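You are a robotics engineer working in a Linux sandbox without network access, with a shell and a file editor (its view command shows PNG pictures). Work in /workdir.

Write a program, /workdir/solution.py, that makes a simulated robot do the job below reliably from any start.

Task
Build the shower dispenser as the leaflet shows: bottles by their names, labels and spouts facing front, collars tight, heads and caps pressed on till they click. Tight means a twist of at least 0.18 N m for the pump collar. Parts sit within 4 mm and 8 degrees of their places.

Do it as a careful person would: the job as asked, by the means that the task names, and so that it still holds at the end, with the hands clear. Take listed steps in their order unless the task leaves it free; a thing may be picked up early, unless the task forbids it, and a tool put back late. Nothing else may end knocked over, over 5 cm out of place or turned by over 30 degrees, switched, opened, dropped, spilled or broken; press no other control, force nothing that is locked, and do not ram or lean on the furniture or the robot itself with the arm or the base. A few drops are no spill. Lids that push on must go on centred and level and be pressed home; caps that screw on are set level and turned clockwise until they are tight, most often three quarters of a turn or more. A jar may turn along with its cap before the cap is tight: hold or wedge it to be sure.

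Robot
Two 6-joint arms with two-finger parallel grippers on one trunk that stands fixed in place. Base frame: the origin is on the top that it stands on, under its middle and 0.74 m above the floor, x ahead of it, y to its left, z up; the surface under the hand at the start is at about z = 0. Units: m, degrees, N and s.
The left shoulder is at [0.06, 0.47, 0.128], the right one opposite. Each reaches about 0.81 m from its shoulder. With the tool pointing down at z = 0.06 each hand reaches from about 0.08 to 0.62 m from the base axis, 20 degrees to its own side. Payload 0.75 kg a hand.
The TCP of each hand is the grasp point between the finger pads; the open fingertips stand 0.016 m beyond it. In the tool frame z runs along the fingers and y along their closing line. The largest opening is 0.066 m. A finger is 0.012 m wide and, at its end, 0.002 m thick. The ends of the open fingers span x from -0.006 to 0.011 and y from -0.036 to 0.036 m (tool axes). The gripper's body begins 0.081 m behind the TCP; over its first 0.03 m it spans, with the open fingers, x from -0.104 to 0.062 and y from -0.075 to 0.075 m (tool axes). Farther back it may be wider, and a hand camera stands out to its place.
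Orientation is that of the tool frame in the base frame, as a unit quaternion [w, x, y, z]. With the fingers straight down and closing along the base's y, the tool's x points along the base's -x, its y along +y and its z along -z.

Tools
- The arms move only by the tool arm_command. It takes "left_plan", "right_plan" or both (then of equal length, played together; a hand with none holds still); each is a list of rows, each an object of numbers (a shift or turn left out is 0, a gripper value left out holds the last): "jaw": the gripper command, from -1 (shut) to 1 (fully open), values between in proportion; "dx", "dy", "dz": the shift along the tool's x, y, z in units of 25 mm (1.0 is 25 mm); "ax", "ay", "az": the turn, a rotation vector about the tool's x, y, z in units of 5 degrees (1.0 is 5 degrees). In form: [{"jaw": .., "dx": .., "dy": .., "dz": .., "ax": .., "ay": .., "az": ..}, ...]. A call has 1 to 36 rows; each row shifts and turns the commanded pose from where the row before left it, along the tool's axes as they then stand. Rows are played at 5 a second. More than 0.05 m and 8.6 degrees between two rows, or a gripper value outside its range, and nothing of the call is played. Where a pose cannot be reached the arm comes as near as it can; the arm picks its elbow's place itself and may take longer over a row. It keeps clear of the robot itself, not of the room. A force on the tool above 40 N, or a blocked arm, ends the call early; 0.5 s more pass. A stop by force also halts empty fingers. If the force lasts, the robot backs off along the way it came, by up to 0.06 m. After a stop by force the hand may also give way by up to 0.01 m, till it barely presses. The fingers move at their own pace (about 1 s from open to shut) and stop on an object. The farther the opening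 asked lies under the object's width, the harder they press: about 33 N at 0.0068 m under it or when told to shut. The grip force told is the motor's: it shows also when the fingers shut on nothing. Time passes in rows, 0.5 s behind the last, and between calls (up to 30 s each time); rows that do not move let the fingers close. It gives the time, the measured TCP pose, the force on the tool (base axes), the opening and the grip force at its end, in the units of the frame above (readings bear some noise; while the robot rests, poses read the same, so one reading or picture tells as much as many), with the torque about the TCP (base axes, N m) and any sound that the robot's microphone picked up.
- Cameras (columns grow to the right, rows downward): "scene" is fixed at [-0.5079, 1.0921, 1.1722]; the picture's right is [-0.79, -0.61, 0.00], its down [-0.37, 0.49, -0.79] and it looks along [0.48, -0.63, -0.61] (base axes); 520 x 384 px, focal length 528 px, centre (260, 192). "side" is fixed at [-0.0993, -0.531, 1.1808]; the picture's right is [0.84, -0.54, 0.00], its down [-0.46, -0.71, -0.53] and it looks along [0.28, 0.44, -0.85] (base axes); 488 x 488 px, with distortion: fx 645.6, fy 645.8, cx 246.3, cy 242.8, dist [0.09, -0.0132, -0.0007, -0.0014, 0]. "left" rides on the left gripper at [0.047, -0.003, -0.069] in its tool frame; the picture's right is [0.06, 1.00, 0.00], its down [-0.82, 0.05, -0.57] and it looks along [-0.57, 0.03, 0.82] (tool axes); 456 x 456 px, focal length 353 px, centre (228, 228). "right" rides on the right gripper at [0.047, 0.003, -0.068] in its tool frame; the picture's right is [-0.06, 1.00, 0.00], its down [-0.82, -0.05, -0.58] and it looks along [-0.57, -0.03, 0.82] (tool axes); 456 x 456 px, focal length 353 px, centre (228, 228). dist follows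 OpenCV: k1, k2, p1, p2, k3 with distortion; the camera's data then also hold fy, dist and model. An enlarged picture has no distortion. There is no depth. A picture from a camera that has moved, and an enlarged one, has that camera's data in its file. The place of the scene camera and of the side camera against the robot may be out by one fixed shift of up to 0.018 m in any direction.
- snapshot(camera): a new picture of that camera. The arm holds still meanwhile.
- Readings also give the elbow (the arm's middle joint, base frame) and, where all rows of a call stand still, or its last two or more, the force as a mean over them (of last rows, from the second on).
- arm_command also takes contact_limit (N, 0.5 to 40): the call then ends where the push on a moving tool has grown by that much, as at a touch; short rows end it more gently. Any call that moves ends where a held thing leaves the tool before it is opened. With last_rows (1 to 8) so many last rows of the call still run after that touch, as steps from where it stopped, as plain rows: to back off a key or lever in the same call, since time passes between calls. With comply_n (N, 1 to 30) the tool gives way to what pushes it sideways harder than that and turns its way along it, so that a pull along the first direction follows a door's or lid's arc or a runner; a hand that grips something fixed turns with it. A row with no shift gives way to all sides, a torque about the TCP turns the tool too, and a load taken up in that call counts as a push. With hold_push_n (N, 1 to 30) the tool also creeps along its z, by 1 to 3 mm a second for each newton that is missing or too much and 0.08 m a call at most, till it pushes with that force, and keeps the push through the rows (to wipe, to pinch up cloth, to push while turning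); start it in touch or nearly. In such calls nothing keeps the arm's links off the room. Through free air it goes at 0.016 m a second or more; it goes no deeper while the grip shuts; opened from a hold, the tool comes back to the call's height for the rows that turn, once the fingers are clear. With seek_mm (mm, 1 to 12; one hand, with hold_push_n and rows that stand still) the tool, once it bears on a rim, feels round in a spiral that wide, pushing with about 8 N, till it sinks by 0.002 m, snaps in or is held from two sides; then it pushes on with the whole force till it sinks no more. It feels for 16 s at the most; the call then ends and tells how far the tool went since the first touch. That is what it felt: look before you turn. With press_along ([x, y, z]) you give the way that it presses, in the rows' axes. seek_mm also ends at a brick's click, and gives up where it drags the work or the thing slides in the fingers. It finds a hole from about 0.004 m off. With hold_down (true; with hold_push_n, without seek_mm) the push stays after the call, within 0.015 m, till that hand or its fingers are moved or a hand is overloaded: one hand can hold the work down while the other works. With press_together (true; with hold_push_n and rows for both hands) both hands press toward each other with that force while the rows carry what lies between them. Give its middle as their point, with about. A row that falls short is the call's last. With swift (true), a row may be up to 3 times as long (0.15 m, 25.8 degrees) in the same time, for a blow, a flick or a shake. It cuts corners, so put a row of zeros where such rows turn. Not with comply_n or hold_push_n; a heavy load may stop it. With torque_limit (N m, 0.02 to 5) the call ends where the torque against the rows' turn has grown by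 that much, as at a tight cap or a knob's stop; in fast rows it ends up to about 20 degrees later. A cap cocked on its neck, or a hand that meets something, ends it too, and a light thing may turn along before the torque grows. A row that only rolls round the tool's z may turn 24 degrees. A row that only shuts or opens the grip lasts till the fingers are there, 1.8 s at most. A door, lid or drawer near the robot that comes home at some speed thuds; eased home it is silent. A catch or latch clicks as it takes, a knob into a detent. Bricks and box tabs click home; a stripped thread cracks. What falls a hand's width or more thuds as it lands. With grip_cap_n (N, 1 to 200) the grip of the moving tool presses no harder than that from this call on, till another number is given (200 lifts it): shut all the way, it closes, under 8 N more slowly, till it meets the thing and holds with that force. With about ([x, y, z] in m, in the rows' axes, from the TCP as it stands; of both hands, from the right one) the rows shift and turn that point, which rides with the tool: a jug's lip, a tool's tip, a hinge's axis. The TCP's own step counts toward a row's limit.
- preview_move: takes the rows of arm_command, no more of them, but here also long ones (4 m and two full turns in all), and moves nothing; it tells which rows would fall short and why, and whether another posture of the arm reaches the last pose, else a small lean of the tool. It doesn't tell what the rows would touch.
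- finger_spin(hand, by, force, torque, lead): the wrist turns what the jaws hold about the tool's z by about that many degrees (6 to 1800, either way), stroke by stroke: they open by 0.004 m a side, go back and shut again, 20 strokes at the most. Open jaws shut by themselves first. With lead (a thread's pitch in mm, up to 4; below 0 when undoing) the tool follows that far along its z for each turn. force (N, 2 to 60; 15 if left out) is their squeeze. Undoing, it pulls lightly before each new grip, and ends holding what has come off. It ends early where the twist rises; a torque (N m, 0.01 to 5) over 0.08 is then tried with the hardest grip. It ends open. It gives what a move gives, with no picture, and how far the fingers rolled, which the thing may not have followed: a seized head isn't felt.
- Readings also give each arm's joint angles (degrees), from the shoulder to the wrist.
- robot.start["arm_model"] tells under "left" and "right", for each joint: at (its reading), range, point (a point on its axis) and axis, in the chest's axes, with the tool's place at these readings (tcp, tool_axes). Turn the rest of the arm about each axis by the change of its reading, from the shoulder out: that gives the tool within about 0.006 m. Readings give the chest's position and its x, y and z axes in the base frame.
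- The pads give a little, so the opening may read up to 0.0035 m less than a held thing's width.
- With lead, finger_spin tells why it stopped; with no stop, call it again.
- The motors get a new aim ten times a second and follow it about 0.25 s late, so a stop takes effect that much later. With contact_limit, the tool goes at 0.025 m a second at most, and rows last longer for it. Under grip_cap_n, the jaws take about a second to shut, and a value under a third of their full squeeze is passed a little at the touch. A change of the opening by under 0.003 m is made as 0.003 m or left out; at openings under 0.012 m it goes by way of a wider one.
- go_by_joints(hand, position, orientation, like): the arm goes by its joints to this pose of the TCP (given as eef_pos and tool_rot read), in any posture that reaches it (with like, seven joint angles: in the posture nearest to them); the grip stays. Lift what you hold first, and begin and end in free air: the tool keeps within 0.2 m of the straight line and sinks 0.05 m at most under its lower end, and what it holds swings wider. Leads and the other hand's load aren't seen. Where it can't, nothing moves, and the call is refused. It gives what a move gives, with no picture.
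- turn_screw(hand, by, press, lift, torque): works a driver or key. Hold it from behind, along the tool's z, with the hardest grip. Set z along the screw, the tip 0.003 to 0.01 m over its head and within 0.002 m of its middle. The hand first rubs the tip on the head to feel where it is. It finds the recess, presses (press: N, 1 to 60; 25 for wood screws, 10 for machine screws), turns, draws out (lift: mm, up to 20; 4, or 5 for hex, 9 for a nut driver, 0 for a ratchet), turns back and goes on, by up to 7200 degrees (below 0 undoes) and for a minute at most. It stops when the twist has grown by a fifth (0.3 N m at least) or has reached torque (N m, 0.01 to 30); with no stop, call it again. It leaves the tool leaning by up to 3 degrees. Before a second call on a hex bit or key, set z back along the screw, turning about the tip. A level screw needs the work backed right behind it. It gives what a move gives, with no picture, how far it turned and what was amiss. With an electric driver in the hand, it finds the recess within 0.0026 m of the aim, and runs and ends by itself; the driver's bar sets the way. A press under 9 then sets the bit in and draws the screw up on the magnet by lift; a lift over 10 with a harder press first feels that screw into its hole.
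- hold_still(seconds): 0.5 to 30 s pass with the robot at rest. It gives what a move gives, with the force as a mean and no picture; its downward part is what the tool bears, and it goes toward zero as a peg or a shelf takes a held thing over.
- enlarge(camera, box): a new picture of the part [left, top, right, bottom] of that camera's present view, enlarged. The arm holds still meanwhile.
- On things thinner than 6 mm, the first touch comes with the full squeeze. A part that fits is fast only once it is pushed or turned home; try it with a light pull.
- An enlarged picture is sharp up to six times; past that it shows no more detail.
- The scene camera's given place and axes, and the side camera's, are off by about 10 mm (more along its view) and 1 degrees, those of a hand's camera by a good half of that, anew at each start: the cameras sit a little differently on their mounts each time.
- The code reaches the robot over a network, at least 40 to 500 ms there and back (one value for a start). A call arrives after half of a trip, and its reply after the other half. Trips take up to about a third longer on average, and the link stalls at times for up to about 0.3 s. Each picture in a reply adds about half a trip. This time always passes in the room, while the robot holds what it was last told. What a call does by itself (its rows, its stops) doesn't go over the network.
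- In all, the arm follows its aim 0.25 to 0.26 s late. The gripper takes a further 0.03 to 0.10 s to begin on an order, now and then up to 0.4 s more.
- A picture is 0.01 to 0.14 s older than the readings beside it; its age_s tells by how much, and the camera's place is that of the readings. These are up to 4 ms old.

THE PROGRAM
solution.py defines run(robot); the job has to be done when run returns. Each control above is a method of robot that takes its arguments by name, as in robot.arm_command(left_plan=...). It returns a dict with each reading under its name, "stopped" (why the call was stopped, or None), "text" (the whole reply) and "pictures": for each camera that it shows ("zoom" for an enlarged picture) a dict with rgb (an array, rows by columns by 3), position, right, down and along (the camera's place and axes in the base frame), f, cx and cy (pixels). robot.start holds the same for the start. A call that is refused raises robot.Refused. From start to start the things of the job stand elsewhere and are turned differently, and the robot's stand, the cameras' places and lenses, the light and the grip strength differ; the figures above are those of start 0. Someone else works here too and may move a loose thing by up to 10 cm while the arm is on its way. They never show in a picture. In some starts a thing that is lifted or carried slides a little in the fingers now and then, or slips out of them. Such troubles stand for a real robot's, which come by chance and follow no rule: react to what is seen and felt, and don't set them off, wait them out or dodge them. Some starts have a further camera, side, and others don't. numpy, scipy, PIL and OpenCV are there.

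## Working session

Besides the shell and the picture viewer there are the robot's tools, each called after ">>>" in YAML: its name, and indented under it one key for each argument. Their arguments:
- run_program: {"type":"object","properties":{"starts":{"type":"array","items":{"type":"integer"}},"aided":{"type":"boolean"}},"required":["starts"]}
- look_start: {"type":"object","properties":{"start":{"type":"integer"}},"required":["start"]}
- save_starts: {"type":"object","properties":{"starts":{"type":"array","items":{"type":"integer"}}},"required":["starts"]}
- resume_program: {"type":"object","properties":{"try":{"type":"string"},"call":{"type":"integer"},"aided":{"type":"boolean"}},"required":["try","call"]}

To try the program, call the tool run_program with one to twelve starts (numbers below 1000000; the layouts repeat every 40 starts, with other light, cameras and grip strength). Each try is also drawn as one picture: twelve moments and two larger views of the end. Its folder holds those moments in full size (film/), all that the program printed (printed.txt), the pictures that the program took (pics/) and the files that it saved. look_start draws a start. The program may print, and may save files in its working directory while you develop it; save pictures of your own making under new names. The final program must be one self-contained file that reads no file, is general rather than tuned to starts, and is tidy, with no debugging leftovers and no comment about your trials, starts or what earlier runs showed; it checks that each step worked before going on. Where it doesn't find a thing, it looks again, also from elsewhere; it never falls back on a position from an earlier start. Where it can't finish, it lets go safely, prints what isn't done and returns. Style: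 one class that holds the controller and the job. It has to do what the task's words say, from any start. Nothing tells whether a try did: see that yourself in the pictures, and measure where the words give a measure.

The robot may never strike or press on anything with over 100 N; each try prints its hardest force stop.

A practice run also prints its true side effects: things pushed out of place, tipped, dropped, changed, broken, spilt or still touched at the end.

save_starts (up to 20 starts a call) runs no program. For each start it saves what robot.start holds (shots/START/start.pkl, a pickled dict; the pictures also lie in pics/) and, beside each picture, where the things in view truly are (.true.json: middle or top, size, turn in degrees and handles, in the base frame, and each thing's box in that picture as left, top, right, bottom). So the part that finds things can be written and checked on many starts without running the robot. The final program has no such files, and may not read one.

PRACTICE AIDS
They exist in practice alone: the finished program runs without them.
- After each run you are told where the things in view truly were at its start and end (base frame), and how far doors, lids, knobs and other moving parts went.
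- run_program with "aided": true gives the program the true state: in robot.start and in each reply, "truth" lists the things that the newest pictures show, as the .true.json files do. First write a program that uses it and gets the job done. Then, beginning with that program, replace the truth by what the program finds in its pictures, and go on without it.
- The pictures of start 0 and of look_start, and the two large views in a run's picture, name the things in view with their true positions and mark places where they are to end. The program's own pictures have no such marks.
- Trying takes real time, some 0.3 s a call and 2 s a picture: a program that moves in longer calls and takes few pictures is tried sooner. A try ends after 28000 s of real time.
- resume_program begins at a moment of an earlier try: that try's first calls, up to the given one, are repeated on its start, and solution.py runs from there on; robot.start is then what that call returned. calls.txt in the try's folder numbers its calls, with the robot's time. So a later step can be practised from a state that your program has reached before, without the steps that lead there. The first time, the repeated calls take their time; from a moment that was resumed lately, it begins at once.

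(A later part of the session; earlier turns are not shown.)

```bash
cd /workdir && cat src/00_head.py src/10_geometry.py src/20_shapes.py src/22_parts.py src/24_kinds.py
```

```text
"""Builds the shower dispenser with two arms and their hand cameras."""
import itertools
import math
from types import SimpleNamespace as Record

import cv2
import numpy as np
from numpy.linalg import inv, norm, solve
from scipy.spatial.transform import Rotation


# ---------------------------------------------------------------- geometry


def turn(axis, degrees):
    """Pose that turns about the x (0), y (1) or z (2) axis."""
    c, s = math.cos(math.radians(degrees)), math.sin(math.radians(degrees))
    i, j = (axis + 1) % 3, (axis + 2) % 3
    pose = np.eye(4)
    pose[i, i], pose[i, j], pose[j, i], pose[j, j] = c, -s, s, c
    return pose


def at(x=0.0, y=0.0, z=0.0, yaw=0.0):
    pose = turn(2, yaw)
    pose[:3, 3] = x, y, z
    return pose


def frame(rotation, position):
    pose = np.eye(4)
    pose[:3, :3], pose[:3, 3] = rotation[:3, :3], position
    return pose


def inverse(pose):
    return frame(pose[:3, :3].T, -pose[:3, :3].T @ pose[:3, 3])


def apply(pose, points):
    return np.asarray(points) @ pose[:3, :3].T + pose[:3, 3]


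def twist(x):
    """Pose from a shift and a rotation vector."""
    return frame(cv2.Rodrigues(np.asarray(x[3:], float))[0], x[:3])


def untwist(pose):
    return np.concatenate([pose[:3, 3], Rotation.from_matrix(pose[:3, :3]).as_rotvec()])


def bearing(vector):
    return math.degrees(math.atan2(vector[1], vector[0]))


def wrap(degrees):
    return (degrees + 180) % 360 - 180


def tilt(pose):
    return math.degrees(math.acos(np.clip(pose[2, 2], -1, 1)))


def apart(a, b):
    """Level distance between two poses."""
    return norm(a[:2, 3] - b[:2, 3])


def hand_pose(position, heading, lean=0.0, toward=None):
    """Fingers down, the camera looking along heading, the fingers leant toward a bearing."""
    toward = heading if toward is None else toward
    return at(*position, toward) @ turn(1, -lean) @ turn(2, heading - toward) @ turn(1, 180)


# -------------------------------------------------------------- kinematics

UPPER_ARM, FOREARM, HAND, CRANK = 0.30585, 0.3, 0.1997, 11.227
LOWEST = np.array([-150, -85, 32, -130, 14, -168])
HIGHEST = np.array([150, 66, 170, 130, 122, 168])

# What an arm's readings leave out: joint offsets, sag of shoulder, elbow and wrist, the shift
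# of its stand, the shift and turn of its camera, the slant of its stand and the skew of its elbow.
OFFSETS, SAG, STAND, MOUNT = slice(0, 6), slice(6, 9), slice(9, 12), slice(12, 18)
SLANT_X, SLANT_Y, SKEW = 18, 19, 20
ERROR_SPREAD = np.array([5, 1.5, 1.5, 3, 3, 3, 0.5, 0.5, 0.5, 0.05, 0.05, 0.01,
                         0.006, 0.006, 0.012, 0.012, 0.012, 0.012, 0.3, 0.3, 0.3])


def elbow_pose(q):
    return turn(2, q[0]) @ turn(1, q[1] + CRANK) @ at(z=UPPER_ARM)


def forward(q, skew=0.0):
    """Pose of the tool, seen from the shoulder, at these joint angles."""
    fore = elbow_pose(q) @ turn(0, skew) @ turn(1, q[2] - CRANK) @ at(z=FOREARM, yaw=q[3])
    return fore @ turn(1, q[4]) @ at(z=HAND, yaw=q[5])


def backward(pose):
    """Joint angles for a tool pose seen from the shoulder; out of reach, the arm is straight."""
    wrist = pose[:3, 3] - HAND * pose[:3, 2]
    span = min(norm(wrist), UPPER_ARM + FOREARM - 1e-6)
    bend = math.acos((span**2 - UPPER_ARM**2 - FOREARM**2) / (2 * UPPER_ARM * FOREARM))
    rise = math.acos((span**2 + UPPER_ARM**2 - FOREARM**2) / (2 * UPPER_ARM * span))
    waist = bearing(wrist)
    shoulder = math.degrees(math.atan2(math.hypot(*wrist[:2]), wrist[2]) - rise) - CRANK
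    elbow = math.degrees(bend) + CRANK
    rest = (turn(2, waist) @ turn(1, shoulder + elbow))[:3, :3].T @ pose[:3, :3]
    return np.array([waist, shoulder, elbow, bearing(rest[:, 2]), tilt(rest),
                     bearing([-rest[2, 0], rest[2, 1]])])


def joint_errors(q, error):
    upper, fore, hand = np.sin(np.radians([q[1] + CRANK, q[1] + q[2], q[1] + q[2] + q[4]]))
    sag = error[SAG] * [upper + 0.6 * fore, fore + 0.2 * hand, hand]
    return error[OFFSETS] + [0, sag[0], sag[1], 0, sag[2], 0]


def stand_pose(arm, error):
    return at(*(arm.shoulder + error[STAND])) @ turn(0, error[SLANT_X]) @ turn(1, error[SLANT_Y])


def tool_pose(arm, q, error=None):
    """Where the tool truly is when the motors read q."""
    error = arm.error if error is None else error
    return stand_pose(arm, error) @ forward(q + joint_errors(q, error), error[SKEW])


def camera_mount(arm, error=None):
    return arm.mount @ twist((arm.error if error is None else error)[MOUNT])


def motor_angles(arm, pose):
    """What the motors read when the tool is truly at this pose."""
    q = backward(inverse(stand_pose(arm, arm.error)) @ pose)
    q = q - wrap(backward(forward(q, arm.error[SKEW])) - q)
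    return q - joint_errors(q - arm.error[OFFSETS], arm.error)


def within_reach(q):
    return bool((q > LOWEST).all() and (q < HIGHEST).all())


def read_pose(reading, name):
    w, x, y, z = reading[name + "_tool_rot"]
    return frame(Rotation.from_quat([x, y, z, w]).as_matrix(), reading[name + "_eef_pos"])


def jacobian(arm, q, point):
    """Shift (m) and turn (rad) of a point of the tool, in the room, per degree of each joint."""
    here = tool_pose(arm, q) @ at(*point)
    steps = [untwist(inverse(here) @ tool_pose(arm, q + 0.01 * e) @ at(*point)) for e in np.eye(6)]
    return np.kron(np.eye(2), here[:3, :3]) @ np.array(steps).T / 0.01


def calibrate(arm, base):
    """Fit the arm's errors to its camera's sightings of the base and of its own fingers."""
    def misfit(error):
        mount = camera_mount(arm, error)
        rows = []
        for q, seen, weight in arm.sightings:
            camera = mount if q is None else inverse(base) @ tool_pose(arm, q, error) @ mount
            rows.append(weight @ untwist(camera @ seen))
        return np.array(rows)

    for _ in range(4):
        now = misfit(arm.error)
        trust = 1 / np.sqrt(1 + (now**2).sum(1, keepdims=True) / 25)
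        slope = np.array([((misfit(arm.error + 1e-4 * step) - now) * trust).ravel() / 1e-4
                          for step in np.diag(ERROR_SPREAD)]).T
        pull = slope.T @ (now * trust).ravel() + arm.error / ERROR_SPREAD
        arm.error = arm.error - ERROR_SPREAD * solve(slope.T @ slope + np.eye(len(pull)), pull)
    return norm(misfit(arm.error), axis=1)


# ------------------------------------------------------------------ shapes
# A shape has solids (boxes and rods), which hide and obstruct, and edges to look for in
# pictures: rows of a point, its tangent and a sign. With sign 1 the side left of the
# tangent (the inside of a loop seen from above) is the brighter, with -1 the darker.


def line(a, b, count, sign=0):
    a, b = np.array(a, float), np.array(b, float)
    points = a + (b - a) * (np.arange(count)[:, None] + 0.5) / count
    return np.hstack([points, np.tile([*(b - a) / norm(b - a), sign], (count, 1))])


def rectangle(x0, x1, y0, y1, z, along_x, along_y, sign=0):
    corners = [(x0, y0, z), (x1, y0, z), (x1, y1, z), (x0, y1, z), (x0, y0, z)]
    return np.vstack([line(corners[i], corners[i + 1], along_y if i % 2 else along_x, sign)
                      for i in range(4)])


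def ring(x, y, z, radius, count, sign=0):
    angle = np.arange(count) * 2 * np.pi / count
    c, s, one = np.cos(angle), np.sin(angle), np.ones(count)
    return np.c_[x + radius * c, y + radius * s, z * one, -s, c, 0 * one, sign * one]


def box(x0, x1, y0, y1, z0, z1):
    return np.array([[x0, y0, z0], [x1, y1, z1]])


def rod(a, b, radius, count=0, sign=0):
    """A cylinder from a to b, with so many points on either side of its outline."""
    return np.array(a, float), np.array(b, float), radius, count, sign


def shape(edges=(), boxes=(), rods=()):
    girths = [radius * np.sqrt(1 - ((b - a) / norm(b - a)) ** 2) for a, b, radius, _, _ in rods]
    corners = np.vstack([*boxes, *[end + side * girth for part, girth in zip(rods, girths)
                                   for end in part[:2] for side in (1, -1)], *[e[:, :3] for e in edges]])
    return Record(edges=np.vstack([np.zeros((0, 7)), *edges]), boxes=list(boxes), rods=list(rods),
                  bounds=np.array([corners.min(0), corners.max(0)]))


def joined(members):
    """One shape from shapes and the places that they are shifted to."""
    return shape([form.edges + np.r_[shift, np.zeros(4)] for form, shift in members],
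                 [solid + shift for form, shift in members for solid in form.boxes],
                 [(a + shift, b + shift, *rest) for form, shift in members for a, b, *rest in form.rods])


def detail(form, centre, radius):
    """The same solids, with only the edges near a point."""
    return shape([form.edges[norm(form.edges[:, :3] - centre, axis=1) < radius]], form.boxes,
                 [(a, b, girth, count * (norm((a + b) / 2 - centre) < radius), sign)
                  for a, b, girth, count, sign in form.rods])


def outline(form, eye):
    """All edges of a shape as seen from eye, hidden or not."""
    edges = [form.edges]
    for a, b, radius, count, sign in form.rods:
        if count:
            axis = (b - a) / norm(b - a)
            toward = eye - a - axis * ((eye - a) @ axis)
            near = min(radius / norm(toward), 1)
            toward /= norm(toward)
            aside = math.sqrt(1 - near**2) * np.cross(axis, toward)
            right, left = radius * (near * toward + aside), radius * (near * toward - aside)
            edges += [line(a + right, b + right, count, sign), line(b + left, a + left, count, sign)]
    return np.vstack(edges)


def hidden(form, eye, points, margin):
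    """Which points the shape, grown by margin, hides from eye."""
    rays = points - eye + 1e-10
    result = np.zeros(len(points), bool)
    for low, high in form.boxes:
        t0, t1 = (low - margin - eye) / rays, (high + margin - eye) / rays
        result |= np.minimum(t0, t1).max(1).clip(0) < np.maximum(t0, t1).min(1).clip(None, 1)
    for a, b, radius, _, _ in form.rods:
        axis = (b - a) / norm(b - a)
        rise, height = rays @ axis, (eye - a) @ axis
        across, offset = rays - rise[:, None] * axis, eye - a - height * axis
        square, dot = (across**2).sum(1), across @ offset
        root = np.sqrt((dot**2 - square * (offset @ offset - (radius + margin) ** 2)).clip(0))
        t0, t1 = (-margin - height) / rise, (norm(b - a) + margin - height) / rise
        enter = np.maximum((-dot - root) / square, np.minimum(t0, t1)).clip(0)
        result |= enter < np.minimum((root - dot) / square, np.maximum(t0, t1)).clip(None, 1)
    return result


def distance(form, points):
    """How far each point lies outside the shape's solids."""
    result = np.full(len(points), np.inf)
    beyond = [np.maximum(low - points, points - high) for low, high in form.boxes]
    for a, b, radius, _, _ in form.rods:
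        axis, offset = (b - a) / norm(b - a), points - (a + b) / 2
        height = offset @ axis
        across = norm(offset - height[:, None] * axis, axis=1)
        beyond.append(np.stack([across - radius, abs(height) - norm(b - a) / 2], 1))
    for gaps in beyond:
        result = np.minimum(result, norm(gaps.clip(0), axis=1) + gaps.max(1).clip(None, 0))
    return result


# The base's frame lies on the table under the middle pocket, x to the back, y to the left.
DECK, KERB, RIM, SHOULDER, PIN = 0.021, 0.027, 0.034, 0.11, 0.1286
PITCH, POST, TROUGH = 0.072, 0.113, -0.056
BASE = shape(
    [rectangle(-0.0777, 0.0376, -0.1247, 0.1247, DECK, 20, 40),
     *[line((0.0376, y, 0.003), (-0.0777, y, 0.003), 10) for y in (-0.1247, 0.1247)],
     rectangle(-0.074, -0.038, -0.1, 0.1, KERB, 4, 16, 1),
     *[rectangle(-0.028, 0.028, y - 0.028, y + 0.028, RIM, 8, 8, 1) for y in (-PITCH, 0, PITCH)],
     *[ring(0, y, z, r, 10) for y in (-POST, POST) for z, r in ((SHOULDER, 0.0058), (PIN, 0.0034))]],
    [box(-0.0777, 0.0376, -0.1247, 0.1247, 0.003, DECK), box(-0.074, -0.038, -0.1, 0.1, DECK, KERB),
     *[box(-0.028, 0.028, y - 0.028, y + 0.028, DECK, RIM) for y in (-PITCH, 0, PITCH)]],
    [*[rod((0, y, DECK), (0, y, SHOULDER), 0.0058, 16) for y in (-POST, POST)],
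     *[rod((0, y, SHOULDER), (0, y, PIN), 0.0034, 6) for y in (-POST, POST)]])

# Corners of a finger (tool x, outward from its pad, tool z): at its tip and at its root.
FINGER_TIP = np.array([[-0.0011, -0.0001, 0.0163], [0.0085, -0.0001, 0.0163],
                       [0.0085, 0.002, 0.0163], [-0.0011, 0.002, 0.0163]])
FINGER_ROOT = np.array([[-0.0183, 0.0047, -0.03], [0.0177, 0.0047, -0.03],
                        [0.0177, 0.0225, -0.03], [-0.0183, 0.0225, -0.03]])


def finger_corners(opening, side):
    return [(corners + [0, opening / 2, 0]) * [1, side, 1] for corners in (FINGER_TIP, FINGER_ROOT)]


def finger_shape(opening):
    edges = []
    for side in (1, -1):
        tip, root = finger_corners(opening, side)
        for a, b, count in ((root[2], tip[2], 30), (tip[1], tip[0], 10), (tip[0], root[0], 30)):
            edges.append(line(a, b, count, -side))
    return shape(edges)


# Parts stand upright in their frames, turned as they are to end: labels and spouts toward -x.


def rounded_square(half, corner, z):
    flat = half - corner
    quarter = np.vstack([line((half, -flat, z), (half, flat, z), 7), ring(flat, flat, z, corner, 16)[1:4]])
    return np.vstack([np.c_[apply(side, quarter[:, :3]), apply(side, quarter[:, 3:6]), quarter[:, 6]]
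                      for side in SIDES])


SIDES = [turn(2, yaw) for yaw in (0, 90, 180, 270)]
BOTTLE = shape(
    [rounded_square(0.023, 0.009, 0), rounded_square(0.0202, 0.009, 0.0884),
     ring(0, 0, 0.112, 0.0095, 24, -1), ring(0, 0, 0.112, 0.0109, 16)],
    [box(-0.0227, 0.0227, -0.014, 0.014, 0.003, 0.083), box(-0.014, 0.014, -0.0227, 0.0227, 0.003, 0.083),
     box(-0.0175, 0.0175, -0.0175, 0.0175, 0.003, 0.0882)],
    [rod((0, 0, 0.088), (0, 0, 0.112), 0.0109), rod((0, 0, 0.094), (0, 0, 0.108), 0.0119, 6),
     *[rod(*apply(side, [(0.014, 0.014, 0.003), (0.014, 0.014, 0.083)]), 0.009, 14) for side in SIDES],
     *[rod(*apply(side, [(0.018, -0.013, 0.083), (0.018, 0.013, 0.083)]), 0.005, 12) for side in SIDES]])
GRID = shape([rectangle(-0.013, 0.013, -0.095, 0.095, z, 10, 30, 1) for z in (0.0005, 0.0135)]
             + [rectangle(-0.009, 0.009, y - 0.001, y + 0.001, 0.014, 1, 1, -1)
                for y in np.arange(-0.084, 0.085, 0.008)],
             [box(-0.013, 0.013, -0.095, 0.095, 0.0005, 0.0135)])
BAR = shape([rectangle(-0.02, 0.02, -0.124, 0.124, 0.008, 8, 50)]
            + [ring(0, y, 0.008, 0.0135, 24) for y in (-PITCH, 0, PITCH)]
            + [ring(0, y, 0.008, 0.0042, 10) for y in (-POST, POST)],
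            [box(-0.02, 0.02, -0.124, 0.124, 0, 0.008)])
CAP = shape([ring(0, 0, 0, 0.00886, 20), ring(0, 0, 0.014, 0.00886, 20), ring(0, 0, 0.016, 0.0069, 16)],
            rods=[rod((0, 0, 0), (0, 0, 0.014), 0.00886, 4), rod((0, 0, 0.014), (0, 0, 0.016), 0.0069)])
FLANGE = 0.097
PUMP = shape([ring(0, 0, FLANGE, 0.0115, 24, -1), ring(0, 0, FLANGE + 0.002, 0.0115, 24, -1),
              ring(0, 0, 0.116, 0.006, 10), ring(0, 0, 0.117, 0.003, 8), ring(0, 0, 0.1257, 0.003, 10)],
             rods=[rod((0, 0, 0), (0, 0, 0.069), 0.002, 12), rod((0, 0, 0.069), (0, 0, FLANGE), 0.007, 10),
                   rod((0, 0, FLANGE), (0, 0, FLANGE + 0.002), 0.0115),
                   rod((0, 0, FLANGE + 0.002), (0, 0, 0.116), 0.006, 6, -1),
                   rod((0, 0, 0.117), (0, 0, 0.1257), 0.003, 5)])
COLLAR = shape([ring(0, 0, 0.016, 0.015, 24), ring(0, 0, 0.016, 0.0067, 24)],
               rods=[rod((0, 0, 0), (0, 0, 0.016), 0.016)])
HEAD = shape([ring(0, 0, 0, 0.0105, 20, -1), ring(0, 0, 0.015, 0.0105, 20, -1),
              ring(0, 0, 0.018, 0.009, 20),
              *[rectangle(-0.0395, -0.011, -0.0037, 0.0037, z, 10, 3, -1) for z in (0.0115, 0.017)]],
             [box(-0.0395, -0.01, -0.0037, 0.0037, 0.0115, 0.017)],
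             [rod((0, 0, 0), (0, 0, 0.015), 0.0105, 4, -1), rod((0, 0, 0.015), (0, 0, 0.018), 0.009)])
RACK_TOP = 0.108
RACK = shape([rectangle(-0.04, 0.04, -0.085, 0.085, z, 8, 16) for z in (0, 0.006)]
             + [rectangle(-0.025, 0.025, -0.085, 0.085, RACK_TOP, 8, 24)]
             + [line((x, y, 0.006), (x, y, RACK_TOP), 10) for x in (-0.025, 0.025) for y in (-0.085, 0.085)],
             [box(-0.04, 0.04, -0.085, 0.085, 0, 0.006), box(-0.025, 0.025, -0.085, 0.085, 0.006, RACK_TOP)])
LEAFLET = shape([line((0, -0.21, 0), (0, 0.21, 0), 40),
                 *[line((0, y, 0), (0, y, 0.297), 30) for y in (-0.21, 0.21)]],
                [box(0, 0.02, -0.21, 0.21, 0, 0.3)])
MAST = shape(rods=[rod((0, 0, 0), (0, 0, 0.052), 0.048), rod((0, 0, 0.052), (0, 0, 0.125), 0.04),
                   rod((-0.012, 0, 0.125), (-0.16, 0, 0.57), 0.02)])
ARM_FOOT = shape(boxes=[box(-0.2, 0, -0.1, 0.1, 0, 0.07)], rods=[rod((0, 0, 0), (0, 0, 0.02), 0.105),
                                                                rod((0, 0, 0), (0, 0, 0.15), 0.075)])


def kind(name, form, colour, period, seats=(), **handling):
    """A kind of thing, with the turn that leaves it the same and its seats on the base.

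    width: how wide it is where it is gripped; tip: how high the fingertips then stand on it;
    headings: the ways it can be gripped. Heights over its seat: lift, to which it is carried;
    entry, at which it may first touch; rest, at which it waits to be pressed or screwed home.
    """
    usual = dict(headings=range(0, 360, min(period, 180)), yaws=(0, period), lift=0.045, rest=0.0,
                 stances=[np.eye(4)], clicks=False)
    return Record(name=name, form=form, colour=colour, period=period, seats=seats, **{**usual, **handling})


FLOOR, NECK = 0.022, 0.134
POCKETS = (PITCH, 0, -PITCH)
DRIP_GRID = kind("drip grid", GRID, "pale", 180, [at(TROUGH, 0, FLOOR)], width=0.026, tip=0.0075, entry=0.006)
SHAMPOO, CONDITIONER, SHOWER_GEL = BOTTLES = [
    kind(name + " bottle", BOTTLE, colour, 360, [at(0, y, FLOOR)], yaws=(0, 90),
         width=0.046, tip=0.06, lift=0.125, entry=0.013)
    for name, colour, y in zip(("shampoo", "conditioner", "shower gel"), ("amber", "pale", "teal"), POCKETS)]
LOCK_BAR = kind("lock bar", BAR, "pale", 180, [at(z=0.111)], width=0.04, tip=0.0015, entry=0.023)
LOCK_CAP = kind("lock cap", CAP, "red", 15, [at(0, y, 0.119) for y in (POST, -POST)],
                width=0.018, tip=0.003, entry=0.01, rest=0.001, clicks=True)
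SOAP_PUMP = kind("pump", PUMP, None, 15, [at(0, y, NECK - FLANGE) for y in POCKETS],
                 width=0.012, tip=0.1015, lift=0.112, entry=FLANGE)
PUMP_COLLAR = kind("pump collar", COLLAR, "pale", 15, [at(0, y, 0.123) for y in POCKETS],
                   width=0.032, tip=0.003, lift=0.06, entry=0.034, rest=0.009)
PUMP_HEAD = kind("pump head", HEAD, "black", 360, [at(0, y, 0.153) for y in POCKETS],
                 headings=[heading for heading in range(0, 360, 15) if abs(heading % 180 - 90) <= 45],
                 width=0.021, tip=0.002, entry=0.01, rest=0.005, clicks=True)
PUMP_RACK = kind("pump rack", RACK, "amber", 180)
RACK_HOLES = [at(0, y, RACK_TOP - FLANGE) for y in (-0.05, 0, 0.05)]
LEAFLET_STAND = kind("leaflet", LEAFLET, "pale", 360, yaws=(-45, 45), stances=[turn(1, 28)])
STEPS = [DRIP_GRID, *BOTTLES[::-1], LOCK_BAR, LOCK_CAP, SOAP_PUMP, PUMP_COLLAR, PUMP_HEAD]
```

```bash
cd /workdir && sed -n 158,310p src/40_job.py
```

```text
        self.base = at(*-shift) @ self.base
        for arm in self.arms:
            calibrate(arm, self.base)
        for view in self.views:
            place_view(view)

    def scan(self):
        """Fresh views of the whole table, from other places than the survey's."""
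        return [view for arm in self.arms for view in self.look_from(
            arm, [outlook(arm, inward, 0.2, 0.3) for inward in (-20, 10, 45, 80, 105)]
            + [outlook(arm, inward, 0.42, 0.28, 10) for inward in (75, 55, 35, 15)])]

    def look_around(self, arm, pose, rolls=(-70, 0, 70)):
        target = pose[:3, 3] * [1, 1, 0]
        return self.look_from(arm, [gaze(arm, target, roll, 0, 0.38, 0.22, 22) for roll in rolls])

    def take_stock(self):
        """Find everything on the table, the large things first."""
        for kind in (LEAFLET_STAND, PUMP_RACK, SHOWER_GEL, SHAMPOO, CONDITIONER, LOCK_BAR, DRIP_GRID,
                     PUMP_COLLAR, PUMP_HEAD, LOCK_CAP):
            count = len(kind.seats) or 1
            poses = find(self.views, kind, self.obstacles(), count)
            if len(poses) < count:
                self.views = self.scan()
                poses += find(self.views, kind, self.obstacles() + [(kind.form, pose) for pose in poses],
                              count - len(poses))
            for pose in poses + [None] * (count - len(poses)):
                self.parts.append(Record(kind=kind, pose=pose, seat=None, lost=pose is None, rack=None))
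            if kind is PUMP_RACK:
                rack = self.parts[-1]
                self.parts += [Record(kind=SOAP_PUMP, pose=None if rack.lost else rack.pose @ hole, seat=None,
                                      lost=rack.lost, rack=rack, home=rack, hole=hole) for hole in RACK_HOLES]
        for part in self.parts:
            if part.kind.form is BOTTLE and not part.lost:
                self.read_label(part, self.views)

    def read_label(self, part, views):
        """Turn a bottle's pose so that its front is the side with the label."""
        arm, views, tried = self.nearer_arm(part.pose), list(views), []
        target = apply(part.pose, (0, 0, 0.045))
        rolls = [wrap(bearing((part.pose @ side)[:, 0]) - bearing(target - arm.shoulder)) for side in SIDES]
        while True:
            marks = label_marks(views, part.pose, self.obstacles(part))
            if marks.max() > 0.5 or (marks.max() >= 0 and (marks < -0.25).sum() == 3):
                break
            untried = [(aside, side) for aside in (0, 35, -35) for side in np.argsort(np.abs(rolls))
                       if (aside, side) not in tried and (marks[side] >= -0.25 or marks.max() < 0)]
            if not untried:
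                break
            aside, side = untried[0]
            tried.append(untried[0])
            roll = np.clip(wrap(rolls[side] + aside), -160, 160)
            views += self.look_from(arm, [gaze(arm, target, roll, 0, 0.24, 0.18, 30)])
        part.pose = part.pose @ SIDES[marks.argmax()]

    def search(self, part):
        """Find a thing that is not where it was: first near there, then anywhere."""
        thing = part.rack or part
        pumps = [other for other in self.parts if other.rack is thing]
        others, poses = self.obstacles(thing, *pumps), []
        if thing.pose is not None:
            views = self.look_around(self.nearer_arm(thing.pose), thing.pose)
            region = np.clip(thing.pose[:2, 3] + [[-0.28], [0.28]], *TABLE)
            poses = views and find(views, thing.kind, others, 1, region)
        if not poses:
            views = self.scan()
            poses = find(views, thing.kind, others)
        if not poses:
            raise RuntimeError(f"the {thing.kind.name} is not to be seen")
        if pumps and thing.pose is not None and poses[0][:3, 0] @ thing.pose[:3, 0] < 0:
            poses[0] = poses[0] @ turn(2, 180)
        thing.pose, thing.lost = poses[0], False
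        for pump in pumps:
            pump.pose, pump.lost = thing.pose @ pump.hole, False
        if thing.kind.form is BOTTLE:
            self.read_label(thing, views)

    def move_base(self, pose):
        self.base = at(*pose[:2, 3], 0, bearing(pose[:, 0]))
        for part in self.seated():
            part.pose = self.base @ part.seat

    def beside_base(self, arm):
        """All that may hide the dispenser from an arm's camera."""
        others = [item for item in self.obstacles(*self.seated()) if item[0] is not BASE]
        return others + ([(arm.held.kind.form, self.tool(arm) @ arm.held.in_hand)] if arm.held else [])

    def sight_dispenser(self, arm, view):
        """The base's pose as a view has it, or None if the view does not show it near its place."""
        form, others = self.assembly(), self.beside_base(arm)
        found = fit([view], form, self.base, (0.0015, 0.0015, 0.0007, 0.15, 0.15, 0.5), (8, 6, 4, 3, 3), others)
        if found.quality < 0.6:
            wider = refit(view, form, self.base, (0.006, 0.006, 0.0007, 0.15, 0.15, 3), others)
            agreed = apart(wider.pose, found.pose) < 0.003
            found = found if agreed else wider
            if found.quality < (0.38 if agreed else 0.55):
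                return None
        if found.count > 150:
            self.move_base(found.pose)
        return found.pose

    def track_base(self, arm, view):
        """The base's pose from over a seat; the hand moves aside if it sees too little."""
        form, others, tool = self.assembly(), self.beside_base(arm), self.tool(arm)
        shifts = [turn(2, yaw)[:2, 0] * length for length in (0, 0.035, 0.07) for yaw in range(0, 360, 45)]
        shift = max((shift for shift in shifts
                     if not shift.any() or within_reach(motor_angles(arm, at(*shift) @ tool))),
                    key=lambda shift: min(160, len(visible_edges(view, form, at(*-shift) @ self.base,
                                                                 others).points)))
        if shift.any():
            self.glide(arm, at(*shift) @ tool)
            view = self.look(arm)
        return self.sight_dispenser(arm, view)

    def find_base(self, arm):
        """Look for the base from high up, after it has been moved."""
        form, found = self.assembly(), []
        for roll, lean in ((0, 10), (70, 10), (-70, 10), (0, 30)):
            q = gaze(arm, apply(self.base, (-0.02, 0, 0.04)), roll, lean, 0.38, 0.3, 18)
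            for view in self.look_from(arm, [q]):
                others = self.beside_base(arm)
                starts = slide(view, form, [at(x, y) @ self.base @ turn(2, yaw) for yaw in range(-36, 37, 3)
                                            for x in (-0.08, 0, 0.08) for y in (-0.08, 0, 0.08)],
                               np.eye(3)[:2], 0.04, others)
                found += [best_fit(view, form, [], start, (0.003, 0.003, 0.0007, 0.15, 0.15, 2), others)
                          for start in starts[:4]]
            best = max(found, key=lambda match: (match.quality - 0.4) * match.count, default=None)
            if best and best.quality > 0.5 and best.count > 150:
                return self.move_base(best.pose)
        raise RuntimeError("the base is not to be seen")

    def check_grip(self, arm, view):
        """See how the held part sits in the fingers; it may have slid or swung."""
        part, tool = arm.held, self.tool(arm)
        form, spread = part.kind.form, (0.001, 0.001, 0.001, 1, 1, 1)
        swung = [tool @ at(*PADS) @ turn(1, angle) @ at(*-PADS) @ part.in_hand for angle in range(-24, 25, 4)]
        still, *slid = [best_fit(view, form, [], start, spread) for start in
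                        [tool @ part.in_hand] + slide(view, form, swung, tool[:3, [0, 2]].T, 0.012)[:4]]
        still.quality += 0.1
        part.in_hand = inverse(tool) @ max([still, *slid], key=lambda found: found.quality).pose

    # -- handling

    def allows(self, hold):
        """Whether the robot, which keeps clear of itself, would go to a hold."""
        way = np.linspace(hold.arm.command, hold.q, 9)
        preview = self.robot.preview_move(**{hold.arm.name + "_plan": [row(*step) for step in zip(way, way[1:])]})
        return "last pose" not in preview["text"]

    def plan(self, part, goal):
        """A hold to take a part by, how it is turned when set down, and where: at goal or on the way."""
        kind, others = part.kind, self.obstacles(part)
        here = holds(self.arms, kind, part.pose, kind.entry + 0.03, others)
```

```bash
cd /workdir && cat src/30_vision.py src/32_search.py
```

```text
# ------------------------------------------------------------------ vision

TABLE_COLOUR = np.array([125, 155, 178], np.float32)


def camera_frame(picture):
    u, _, v = np.linalg.svd(np.c_[picture["right"], picture["down"], picture["along"]])
    return frame(u @ v, picture["position"])


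def make_view(arm, picture, opening):
    """A hand camera's picture, with the motor angles and finger opening that go with it."""
    smooth = cv2.GaussianBlur(np.asarray(picture["rgb"], np.float32), (0, 0), 0.7)
    q = backward(at(*-arm.shoulder) @ camera_frame(picture) @ inverse(arm.mount))
    return place_view(Record(arm=arm, q=q, opening=opening, rgb=smooth, tone=np.log(smooth + 40),
                             f=picture["f"], centre=np.array([picture["cx"], picture["cy"]]) - 0.5,
                             colours=None))


def place_view(view):
    """Bring the view's pose, and the part of it that the fingers leave free, up to date."""
    mount = camera_mount(view.arm)
    view.pose = tool_pose(view.arm, view.q) @ mount
    view.free = np.ones(view.rgb.shape[:2], np.uint8)
    for side in (1, -1):
        tip, root = finger_corners(view.opening, side)
        corners = pixels(view, apply(inverse(mount), np.vstack([tip, tip + 1.3 * (root - tip)])))
        cv2.fillConvexPoly(view.free, cv2.convexHull(corners.round().astype(np.int32)), 0)
    view.free = cv2.erode(view.free, np.ones((9, 9), np.uint8), borderValue=0)
    return view


def pixels(view, points):
    """Picture coordinates of points given in the camera's frame."""
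    return points[..., :2] / np.maximum(points[..., 2:], 1e-3) * view.f + view.centre


def sample(image, where, method=cv2.INTER_LINEAR):
    where = where.astype(np.float32)
    return cv2.remap(image, where[..., 0], where[..., 1], method)


def visible_edges(view, form, pose, others=()):
    """Edge points of a shape that the view shows, with their pixels, normals and signs."""
    relative = inverse(view.pose) @ pose
    eye = inverse(relative)[:3, 3]
    edges = outline(form, eye)
    points = edges[:, :3]
    where = pixels(view, apply(relative, points))
    tangent = pixels(view, apply(relative, points + 1e-4 * edges[:, 3:6])) - where
    normal = tangent[:, ::-1] * [1, -1] / (norm(tangent, axis=1, keepdims=True) + 1e-12)
    keep = (sample(view.free, where[None], cv2.INTER_NEAREST)[0] > 0)
    keep &= ~hidden(form, eye, points, -0.0001)
    for other, place in others:
        into = inverse(place) @ pose
        keep &= ~hidden(other, apply(into, eye), apply(into, points), 0.0005)
    return Record(index=np.flatnonzero(keep), points=points[keep], where=where[keep],
                  normal=normal[keep], sign=edges[keep, 6])


def nearest_edges(view, edges, reach):
    """For each edge point, how far along its normal the picture has an edge, and how clear a one."""
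    steps = np.arange(-reach - 1, reach + 1.01, 0.5)
    across = edges.where[:, None] + edges.normal[:, None] * steps[:, None]
    along = edges.normal[:, None, ::-1] * [1, -1]
    profile = sum(sample(view.tone, across + k * along, cv2.INTER_CUBIC) for k in (-1.5, 0, 1.5)) / 3
    change = profile[:, 2:] - profile[:, :-2]
    inside = ((across > 3) & (across < np.array(view.free.shape[::-1]) - 4)).all(2)[:, 1:-1]
    strength = norm(change, axis=2) * (change.sum(2) * edges.sign[:, None] >= 0) * inside
    before, here, after = strength[:, :-2], strength[:, 1:-1], strength[:, 2:]
    score = (here >= before) * (here > after) * here * np.exp(-0.5 * (steps[2:-2] / reach) ** 2)
    best = np.arange(len(score)), score.argmax(1)
    shift = 0.25 * (before - after)[best] / np.minimum((before - 2 * here + after)[best], -1e-6)
    found = score[best] > 0
    return (steps[2:-2][best[1]] + shift) * found, np.minimum(here[best] / 0.08, 1) * found


def fit(views, form, pose, spread, reaches=(6, 4, 3, 2, 2), others=(), prior=None):
    """Move a shape until its edges lie on those in the views.

    spread is how far it may leave its prior pose along (m) and about (degrees) its own axes.
    The result's quality is the share of its visible edge points that were found.
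    """
    prior = pose if prior is None else prior
    stiffness = np.diag(1 / (np.r_[spread[:3], np.radians(spread[3:])] + 1e-6) ** 2)
    result = Record(pose=pose, quality=0.0, count=0, information=np.zeros((6, 6)))
    for reach in reaches:
        rows = [np.zeros((0, 8))]
        for view in views:
            edges = visible_edges(view, form, pose, others)
            if len(edges.points):
                relative = inverse(view.pose) @ pose
                seen = apply(relative, edges.points)
                depth = -(edges.normal * seen[:, :2]).sum(1) / seen[:, 2]
                shift = np.c_[edges.normal, depth] * view.f / seen[:, 2:] @ relative[:3, :3]
                rows.append(np.column_stack([shift, np.cross(edges.points, shift),
                                             *nearest_edges(view, edges, reach)]))
        rows = np.vstack(rows)
        if len(rows) < 8:
            return result
        slope, gap, clear = rows[:, :6], rows[:, 6], rows[:, 7]
        away, step = untwist(inverse(prior) @ pose), np.zeros(6)
        for scale in (1, 0.6, 0.4, 0.3, 0.3):
            weighted = slope.T * clear / (1 + ((gap - slope @ step) / (scale * reach)) ** 2) ** 2
            step = solve(weighted @ slope + stiffness, weighted @ gap - stiffness @ away)
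        pose = pose @ twist(step)
        result = Record(pose=pose, quality=np.mean(clear * (abs(gap - slope @ step) < 0.4 * reach)),
                        count=len(rows), information=weighted @ slope)
    return result


def edge_maps(view):
    """How much of an edge the picture has at each pixel, for twelve directions."""
    gx = cv2.Sobel(view.tone, cv2.CV_32F, 1, 0, scale=1 / 8)
    gy = cv2.Sobel(view.tone, cv2.CV_32F, 0, 1, scale=1 / 8)
    xx, xy, yy = (gx * gx).sum(2), (gx * gy).sum(2), (gy * gy).sum(2)
    direction = 0.5 * np.arctan2(2 * xy, xx - yy)
    strength = (xx + yy) / (xx + yy + 0.06**2) * view.free
    return [cv2.GaussianBlur(strength * (np.cos(direction - k * np.pi / 12) ** 12 - 0.25), (0, 0), 1.5)
            for k in range(12)]


def peaks(score, window):
    """Rows and columns of a map's local maxima, the highest first."""
    places = np.argwhere(score >= cv2.dilate(score, np.ones((window, window), np.uint8)))
    return places[np.argsort(-score[tuple(places.T)])]


def slide(view, form, poses, axes, reach, others=()):
    """Shift each pose along two axes to where its edges match the view; the best come first."""
    maps, scored = np.array(edge_maps(view)), []
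    for pose in poses:
        edges = visible_edges(view, form, pose, others)
        if len(edges.points) >= 8:
            layers = (np.arctan2(*edges.normal.T[::-1]) * 12 / np.pi).round().astype(int) % 12
            seen = apply(inverse(view.pose) @ pose, edges.points).astype(np.float32)
            count = int(np.clip(1.4 * reach * view.f / np.median(seen[:, 2]), 3, 45))
            shifts = np.dstack(np.meshgrid(*[np.linspace(-reach, reach, count)] * 2)) @ axes
            where = pixels(view, seen + np.float32(shifts @ view.pose[:3, :3])[:, :, None])
            where = where.round().astype(int).clip(0, np.array(view.free.shape[::-1]) - 1)
            score = maps[layers, where[..., 1], where[..., 0]].sum(2)
            scored += [(score[i, j], at(*shifts[i, j]) @ pose) for i, j in peaks(score, 5)[:4]]
    return [pose for _, pose in sorted(scored, key=lambda item: -item[0])]


def best_fit(view, form, starts, prior, spread, others=()):
    depth = norm(apply(prior, form.bounds.mean(0)) - view.pose[:3, 3])
    fine = max(2, round(0.0008 * view.f / depth))
    fits = [fit([view], form, start, spread, (2 * fine, 2 * fine, fine + 1, fine, fine), others, prior)
            for start in [prior] + starts[:4]]
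    return max(fits, key=lambda found: (found.quality + 0.03 * (found is fits[0])) * found.count**0.5)


def refit(view, form, pose, spread, others=()):
    """Fit a shape that stands near a pose, from the best starts that spread allows."""
    step = math.degrees(0.003 / abs(form.bounds[:, :2]).max())
    turns, rises = int(2 * spread[5] / step), int(2.1 * spread[2] / 0.003)
    poses = [pose @ at(z=0.003 * i, yaw=step * k)
             for i in range(-rises, rises + 1) for k in range(-turns, turns + 1)]
    return best_fit(view, form, slide(view, form, poses, np.eye(3)[:2], 3 * spread[0], others),
                    pose, spread, others)


def table_colour(view):
    """The colour of the bare table in a view; it tells the view's light."""
    colours = view.rgb[::4, ::4][view.free[::4, ::4] > 0] + 1
    red, green, blue = colours.T
    bluish = colours[(blue > 1.15 * red) & (green > 1.05 * red) & (blue > 0.98 * green) & (green > 50)]
    return np.median(bluish, 0) if len(bluish) > 600 else TABLE_COLOUR


def sighting(q, view, found, slack=0.0003):
    """A fitted pose in the camera's frame, with its weight."""
    spread = 4 * inv(found.information + np.diag([1e2] * 3 + [1.0] * 3))
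    spread += np.diag(np.repeat([slack, 4 * slack], 3) ** 2)
    return q, inverse(view.pose) @ found.pose, np.linalg.cholesky(inv(spread)).T


def sight_fingers(arm, views):
    """Find the camera's place on the hand from the fingers, which stay sharp in the mean picture."""
    mean = np.mean([view.rgb for view in views], 0)
    view = Record(tone=np.log(mean + 200) * 3, free=np.pad(np.ones_like(views[0].free)[8:, 8:], 4),
                  f=views[0].f, centre=views[0].centre, pose=arm.mount)
    form = finger_shape(views[0].opening)
    found = max((fit([view], form, at(*arm.mount[:3, 2] * farther), (0.01,) * 3 + (0.3,) * 3,
                     (50, 30, 15, 8, 4, 3), prior=np.eye(4))
                 for farther in np.arange(-0.03, 0.031, 0.01)), key=lambda f: f.quality * f.count)
    return sighting(None, view, found, 0.0005)


def sight_base(view, guess, rough):
    """Fit the base freely in one view."""
    starts = [guess]
    if rough:
        toward = (guess[:3, 3] - view.pose[:3, 3]) / norm(guess[:3, 3] - view.pose[:3, 3])
        starts = slide(view, BASE, [at(*toward * nearer) @ guess @ turn(2, yaw)
                                    for yaw in np.arange(-6, 7, 2)
                                    for nearer in np.arange(-0.03, 0.031, 0.01)],
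                       view.pose[:3, :2].T, 0.024)[:6]
    return max((fit([view], BASE, start, (0.03,) * 3 + (6,) * 3, (6, 6, 4, 4, 3, 2, 2))
                for start in starts or [guess]), key=lambda found: found.quality)


def spot_base(views):
    """Where the dark grey base is, roughly, and the view that shows it best."""
    xs, ys = np.arange(0.1, 0.45, 0.004), np.arange(-0.35, 0.35, 0.004)
    grid = np.stack([*np.meshgrid(xs, ys, indexing="ij"), np.full((len(xs), len(ys)), 0.02)], -1)
    best = []
    for view in views:
        tone = np.log((view.rgb + 5) / (table_colour(view) + 5))
        warmth = tone[..., 0] - tone[..., 2]
        grey = ((warmth > 0.17) & (warmth < 0.8) & (tone[..., 1] < -0.3)).astype(np.float32)
        above = sample((grey - 0.5) * view.free, pixels(view, apply(inverse(view.pose), grid)))
        score = cv2.blur(above, (62, 29)) - 0.78 * cv2.blur(above, (72, 39))
        x, y, _ = grid[np.unravel_index(score.argmax(), score.shape)]
        best.append((score.max(), at(x + 0.02, y), view))
    return max(best, key=lambda item: item[0])[1:]



# --------------------------------------------------------------- searching

TABLE = np.array([[-0.04, -0.58], [0.66, 0.7]])
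CELL = 0.0025


def filled(mask, growth=1):
    """A mask without holes; a patch is made convex if it grows less than so many times by that."""
    mask = cv2.morphologyEx(mask.astype(np.uint8), cv2.MORPH_OPEN, np.ones((2, 2), np.uint8))
    for patch in cv2.findContours(mask, cv2.RETR_EXTERNAL, cv2.CHAIN_APPROX_SIMPLE)[0]:
        hull = cv2.convexHull(patch)
        cv2.fillPoly(mask, [hull if cv2.contourArea(hull) < growth * cv2.contourArea(patch) else patch], 1)
    return mask


def colour_mask(view, colour):
    if view.colours is None:
        red, green, blue = np.moveaxis(np.log((view.rgb + 5) / (table_colour(view) + 5)), 2, 0)
        view.colours = {
            "pale": filled((red - blue > 0.18) & (red - blue < 0.8) & (green > -0.35)),
            "amber": filled((green - blue > 0.45) & (red - green > 0.25) & (red > -0.7), 2),
            "teal": filled(red - green < -0.4, 2),
            "red": (red - green > 0.7) & (green - blue < 0.65),
            "black": (green < -0.6) & (abs(red - green) < 0.6) & (green - blue < 0.45)}
    return np.float32(view.colours[colour] * view.free)


def plane(xs, ys, z):
    return np.float32(np.dstack([*np.meshgrid(xs, ys, indexing="ij"), np.full((len(xs), len(ys)), z)]))


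def evidence(views, colour, points):
    """For each point of a map, the share of the views in which it has a colour."""
    coloured, seen = 0, 0.1
    for view in views:
        local = apply(np.float32(inverse(view.pose)), points)
        where, weight = pixels(view, local), 0.1 / (local**2).sum(-1)
        coloured += weight * sample(colour_mask(view, colour), where)
        seen += weight * sample(np.float32(view.free), where)
    return coloured / seen


def spot(views, kind, stance, region):
    """Poses in a region at which a thing would match the colours seen, the likeliest first."""
    xs, ys = (np.arange(low, high, CELL) for low, high in region.T)
    corners = apply(stance, list(itertools.product(*kind.form.bounds.T)))
    top, radius = corners[:, 2].max(), norm(corners[:, :2], axis=1).max() + 0.012
    span = CELL * np.arange(-int(radius / CELL), int(radius / CELL) + 1)
    turns = [turn(2, yaw) @ stance for yaw in np.arange(*kind.yaws, math.degrees(0.008 / radius))]
    levels = [0.8 * top] if top < 0.03 else [0.005, 0.7 * top] if top < 0.2 else [0.002]
    scores = np.zeros((len(turns), len(xs), len(ys)), np.float32)
    for z in levels:
        above = evidence(views, kind.colour, plane(xs, ys, z))
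        for score, pose in zip(scores, turns):
            gap = distance(kind.form, apply(inverse(pose), plane(span, span, z)).reshape(-1, 3))
            inside, around = gap < 0.0005, (gap > 0.002) & (gap < 0.012)
            pattern = inside / max(inside.sum(), 1) - around / around.sum()
            score += cv2.filter2D(above, -1, pattern.reshape(len(span), -1) / len(levels),
                                  borderType=cv2.BORDER_CONSTANT)
    best = scores.max(0)
    return [at(xs[i], ys[j]) @ turns[scores[:, i, j].argmax()]
            for i, j in peaks(best, 11)[:40] if best[i, j] > 0.15]


def filling(form, step=0.004):
    """Points spread through a shape's solids."""
    step = max(step, np.prod(np.ptp(form.bounds, axis=0)) ** (1 / 3) / 10)
    points = np.array(list(itertools.product(*[np.arange(low + step / 2, high, step)
                                               for low, high in form.bounds.T])))
    return points[distance(form, points) < 0]


def best_views(views, form, pose, others, count):
    """The views that show most of a shape, and largest."""
    def worth(view):
        shown = len(visible_edges(view, form, pose, others).points)
        return shown**2 / norm(view.pose[:3, 3] - pose[:3, 3])
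    return sorted(views, key=worth, reverse=True)[:count]


def contrast(view, kind, pose, others):
    """By how much a thing's colour is commoner within its silhouette than around it."""
    corners = apply(inverse(view.pose) @ pose, list(itertools.product(*kind.form.bounds.T)))
    depth, where = corners[:, 2].mean(), pixels(view, corners)
    rim = 0.008 * view.f / max(depth, 0.02)
    window = np.clip([where.min(0) - rim, where.max(0) + rim], 0, view.free.shape[::-1])
    where = np.dstack(np.meshgrid(*np.linspace(*window, 50).T))
    rays = np.c_[((where - view.centre) / view.f).reshape(-1, 2), np.ones(2500)]

    def hits(form, place, length, margin):
        into = inverse(place) @ view.pose
        return hidden(form, into[:3, 3], apply(into, rays * length), margin)

    free = sample(view.free, where, cv2.INTER_NEAREST).ravel() > 0
    whole = hits(kind.form, pose, 2, -0.0005)
    inside, around = whole & free, hits(kind.form, pose, 2, 0.007) & ~hits(kind.form, pose, 2, 0.002) & free
    for form, place in others:
        inside &= ~hits(form, place, 0.9 * depth, 0)
        around &= ~hits(form, place, 2, 0.002)
    coloured = sample(colour_mask(view, kind.colour), where).ravel()
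    return (coloured @ inside / max(inside.sum(), 0.3 * whole.sum(), 1)
            - (coloured @ around + 2) / (around.sum() + 8))


def examine(view, kind, pose, others, slack=0.003):
    """Fit a thing that lies near a pose, and tell from edges and colour how sure it is."""
    swing = 0 if kind.period < 90 and tilt(pose) % 180 < 1 else min(slack / abs(kind.form.bounds[:, :2]).max(), 0.15)
    found = refit(view, kind.form, pose, (slack, slack, 0.0012, 0.3, 0.3, math.degrees(swing)), others)
    found.cover = contrast(view, kind, found.pose, others) if kind.colour else found.quality + 0.25
    found.sure = max(found.cover, 0) * min(found.quality + 0.4, 1)
    return found


def room_around(form, pose, others):
    points = apply(pose, filling(form))
    return clearances(others, [np.c_[points, np.zeros(len(points))]])[0]


def find(views, kind, others, count=1, region=TABLE):
    """The poses of up to so many things of a kind, where no other known thing stands."""
    found = []
    for stance in kind.stances:
        places = (pose for pose in spot(views, kind, stance, region)
                  if room_around(kind.form, pose, others) > -0.002)
        for pose in itertools.islice(places, count + 5):
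            if sum(match.sure > 0.8 for match in found) < count:
                found.append(max((examine(view, kind, pose, others)
                                  for view in best_views(views, kind.form, pose, others, 2)),
                                 key=lambda match: match.sure))
    poses = []
    for match in sorted(found, key=lambda match: -match.sure):
        if match.sure > 0.55 and room_around(kind.form, match.pose, [(kind.form, p) for p in poses]) > 0:
            poses.append(match.pose)
    return poses[:count]


def lettering(view, pose, others):
    """How strongly a bottle's front shows the three lines of a label, and how well the view sees it."""
    heights = np.linspace(0.024, 0.067, 30)
    patch = apply(pose, plane(heights, np.linspace(-0.008, 0.008, 9), -0.0232)[..., ::-1])
    eye, where = view.pose[:3, 3], pixels(view, apply(inverse(view.pose), patch))
    sight = eye - patch.mean((0, 1))
    facing = -pose[:3, 0] @ sight / norm(sight)
    if facing < 0.17 or not sample(view.free, where, cv2.INTER_NEAREST).all() or any(
            hidden(form, apply(inverse(place), eye), apply(inverse(place), patch.reshape(-1, 3)), 0.004).any()
            for form, place in others):
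        return 0.0, 0.0
    profile = np.log(sample(view.rgb, where).mean((1, 2)) + 5)
    profile -= np.polyval(np.polyfit(heights, profile, 3), heights)
    return 2 * abs(np.mean(profile * np.exp(2j * np.pi * heights / 0.0148))), facing / norm(sight) ** 2


def label_marks(views, pose, others):
    """For each side of a bottle, 1 or more if it bears the label, near -1 if blank and 0 if unseen."""
    marks = []
    for side in SIDES:
        strength, worth = np.transpose([lettering(view, pose @ side, others) for view in views])
        weights = worth.clip(0, 6) ** 2 * (worth > 1.2)
        marks.append(np.average(strength, weights=weights) / 0.016 - 1 if weights.any() else 0)
    return np.array(marks)
```

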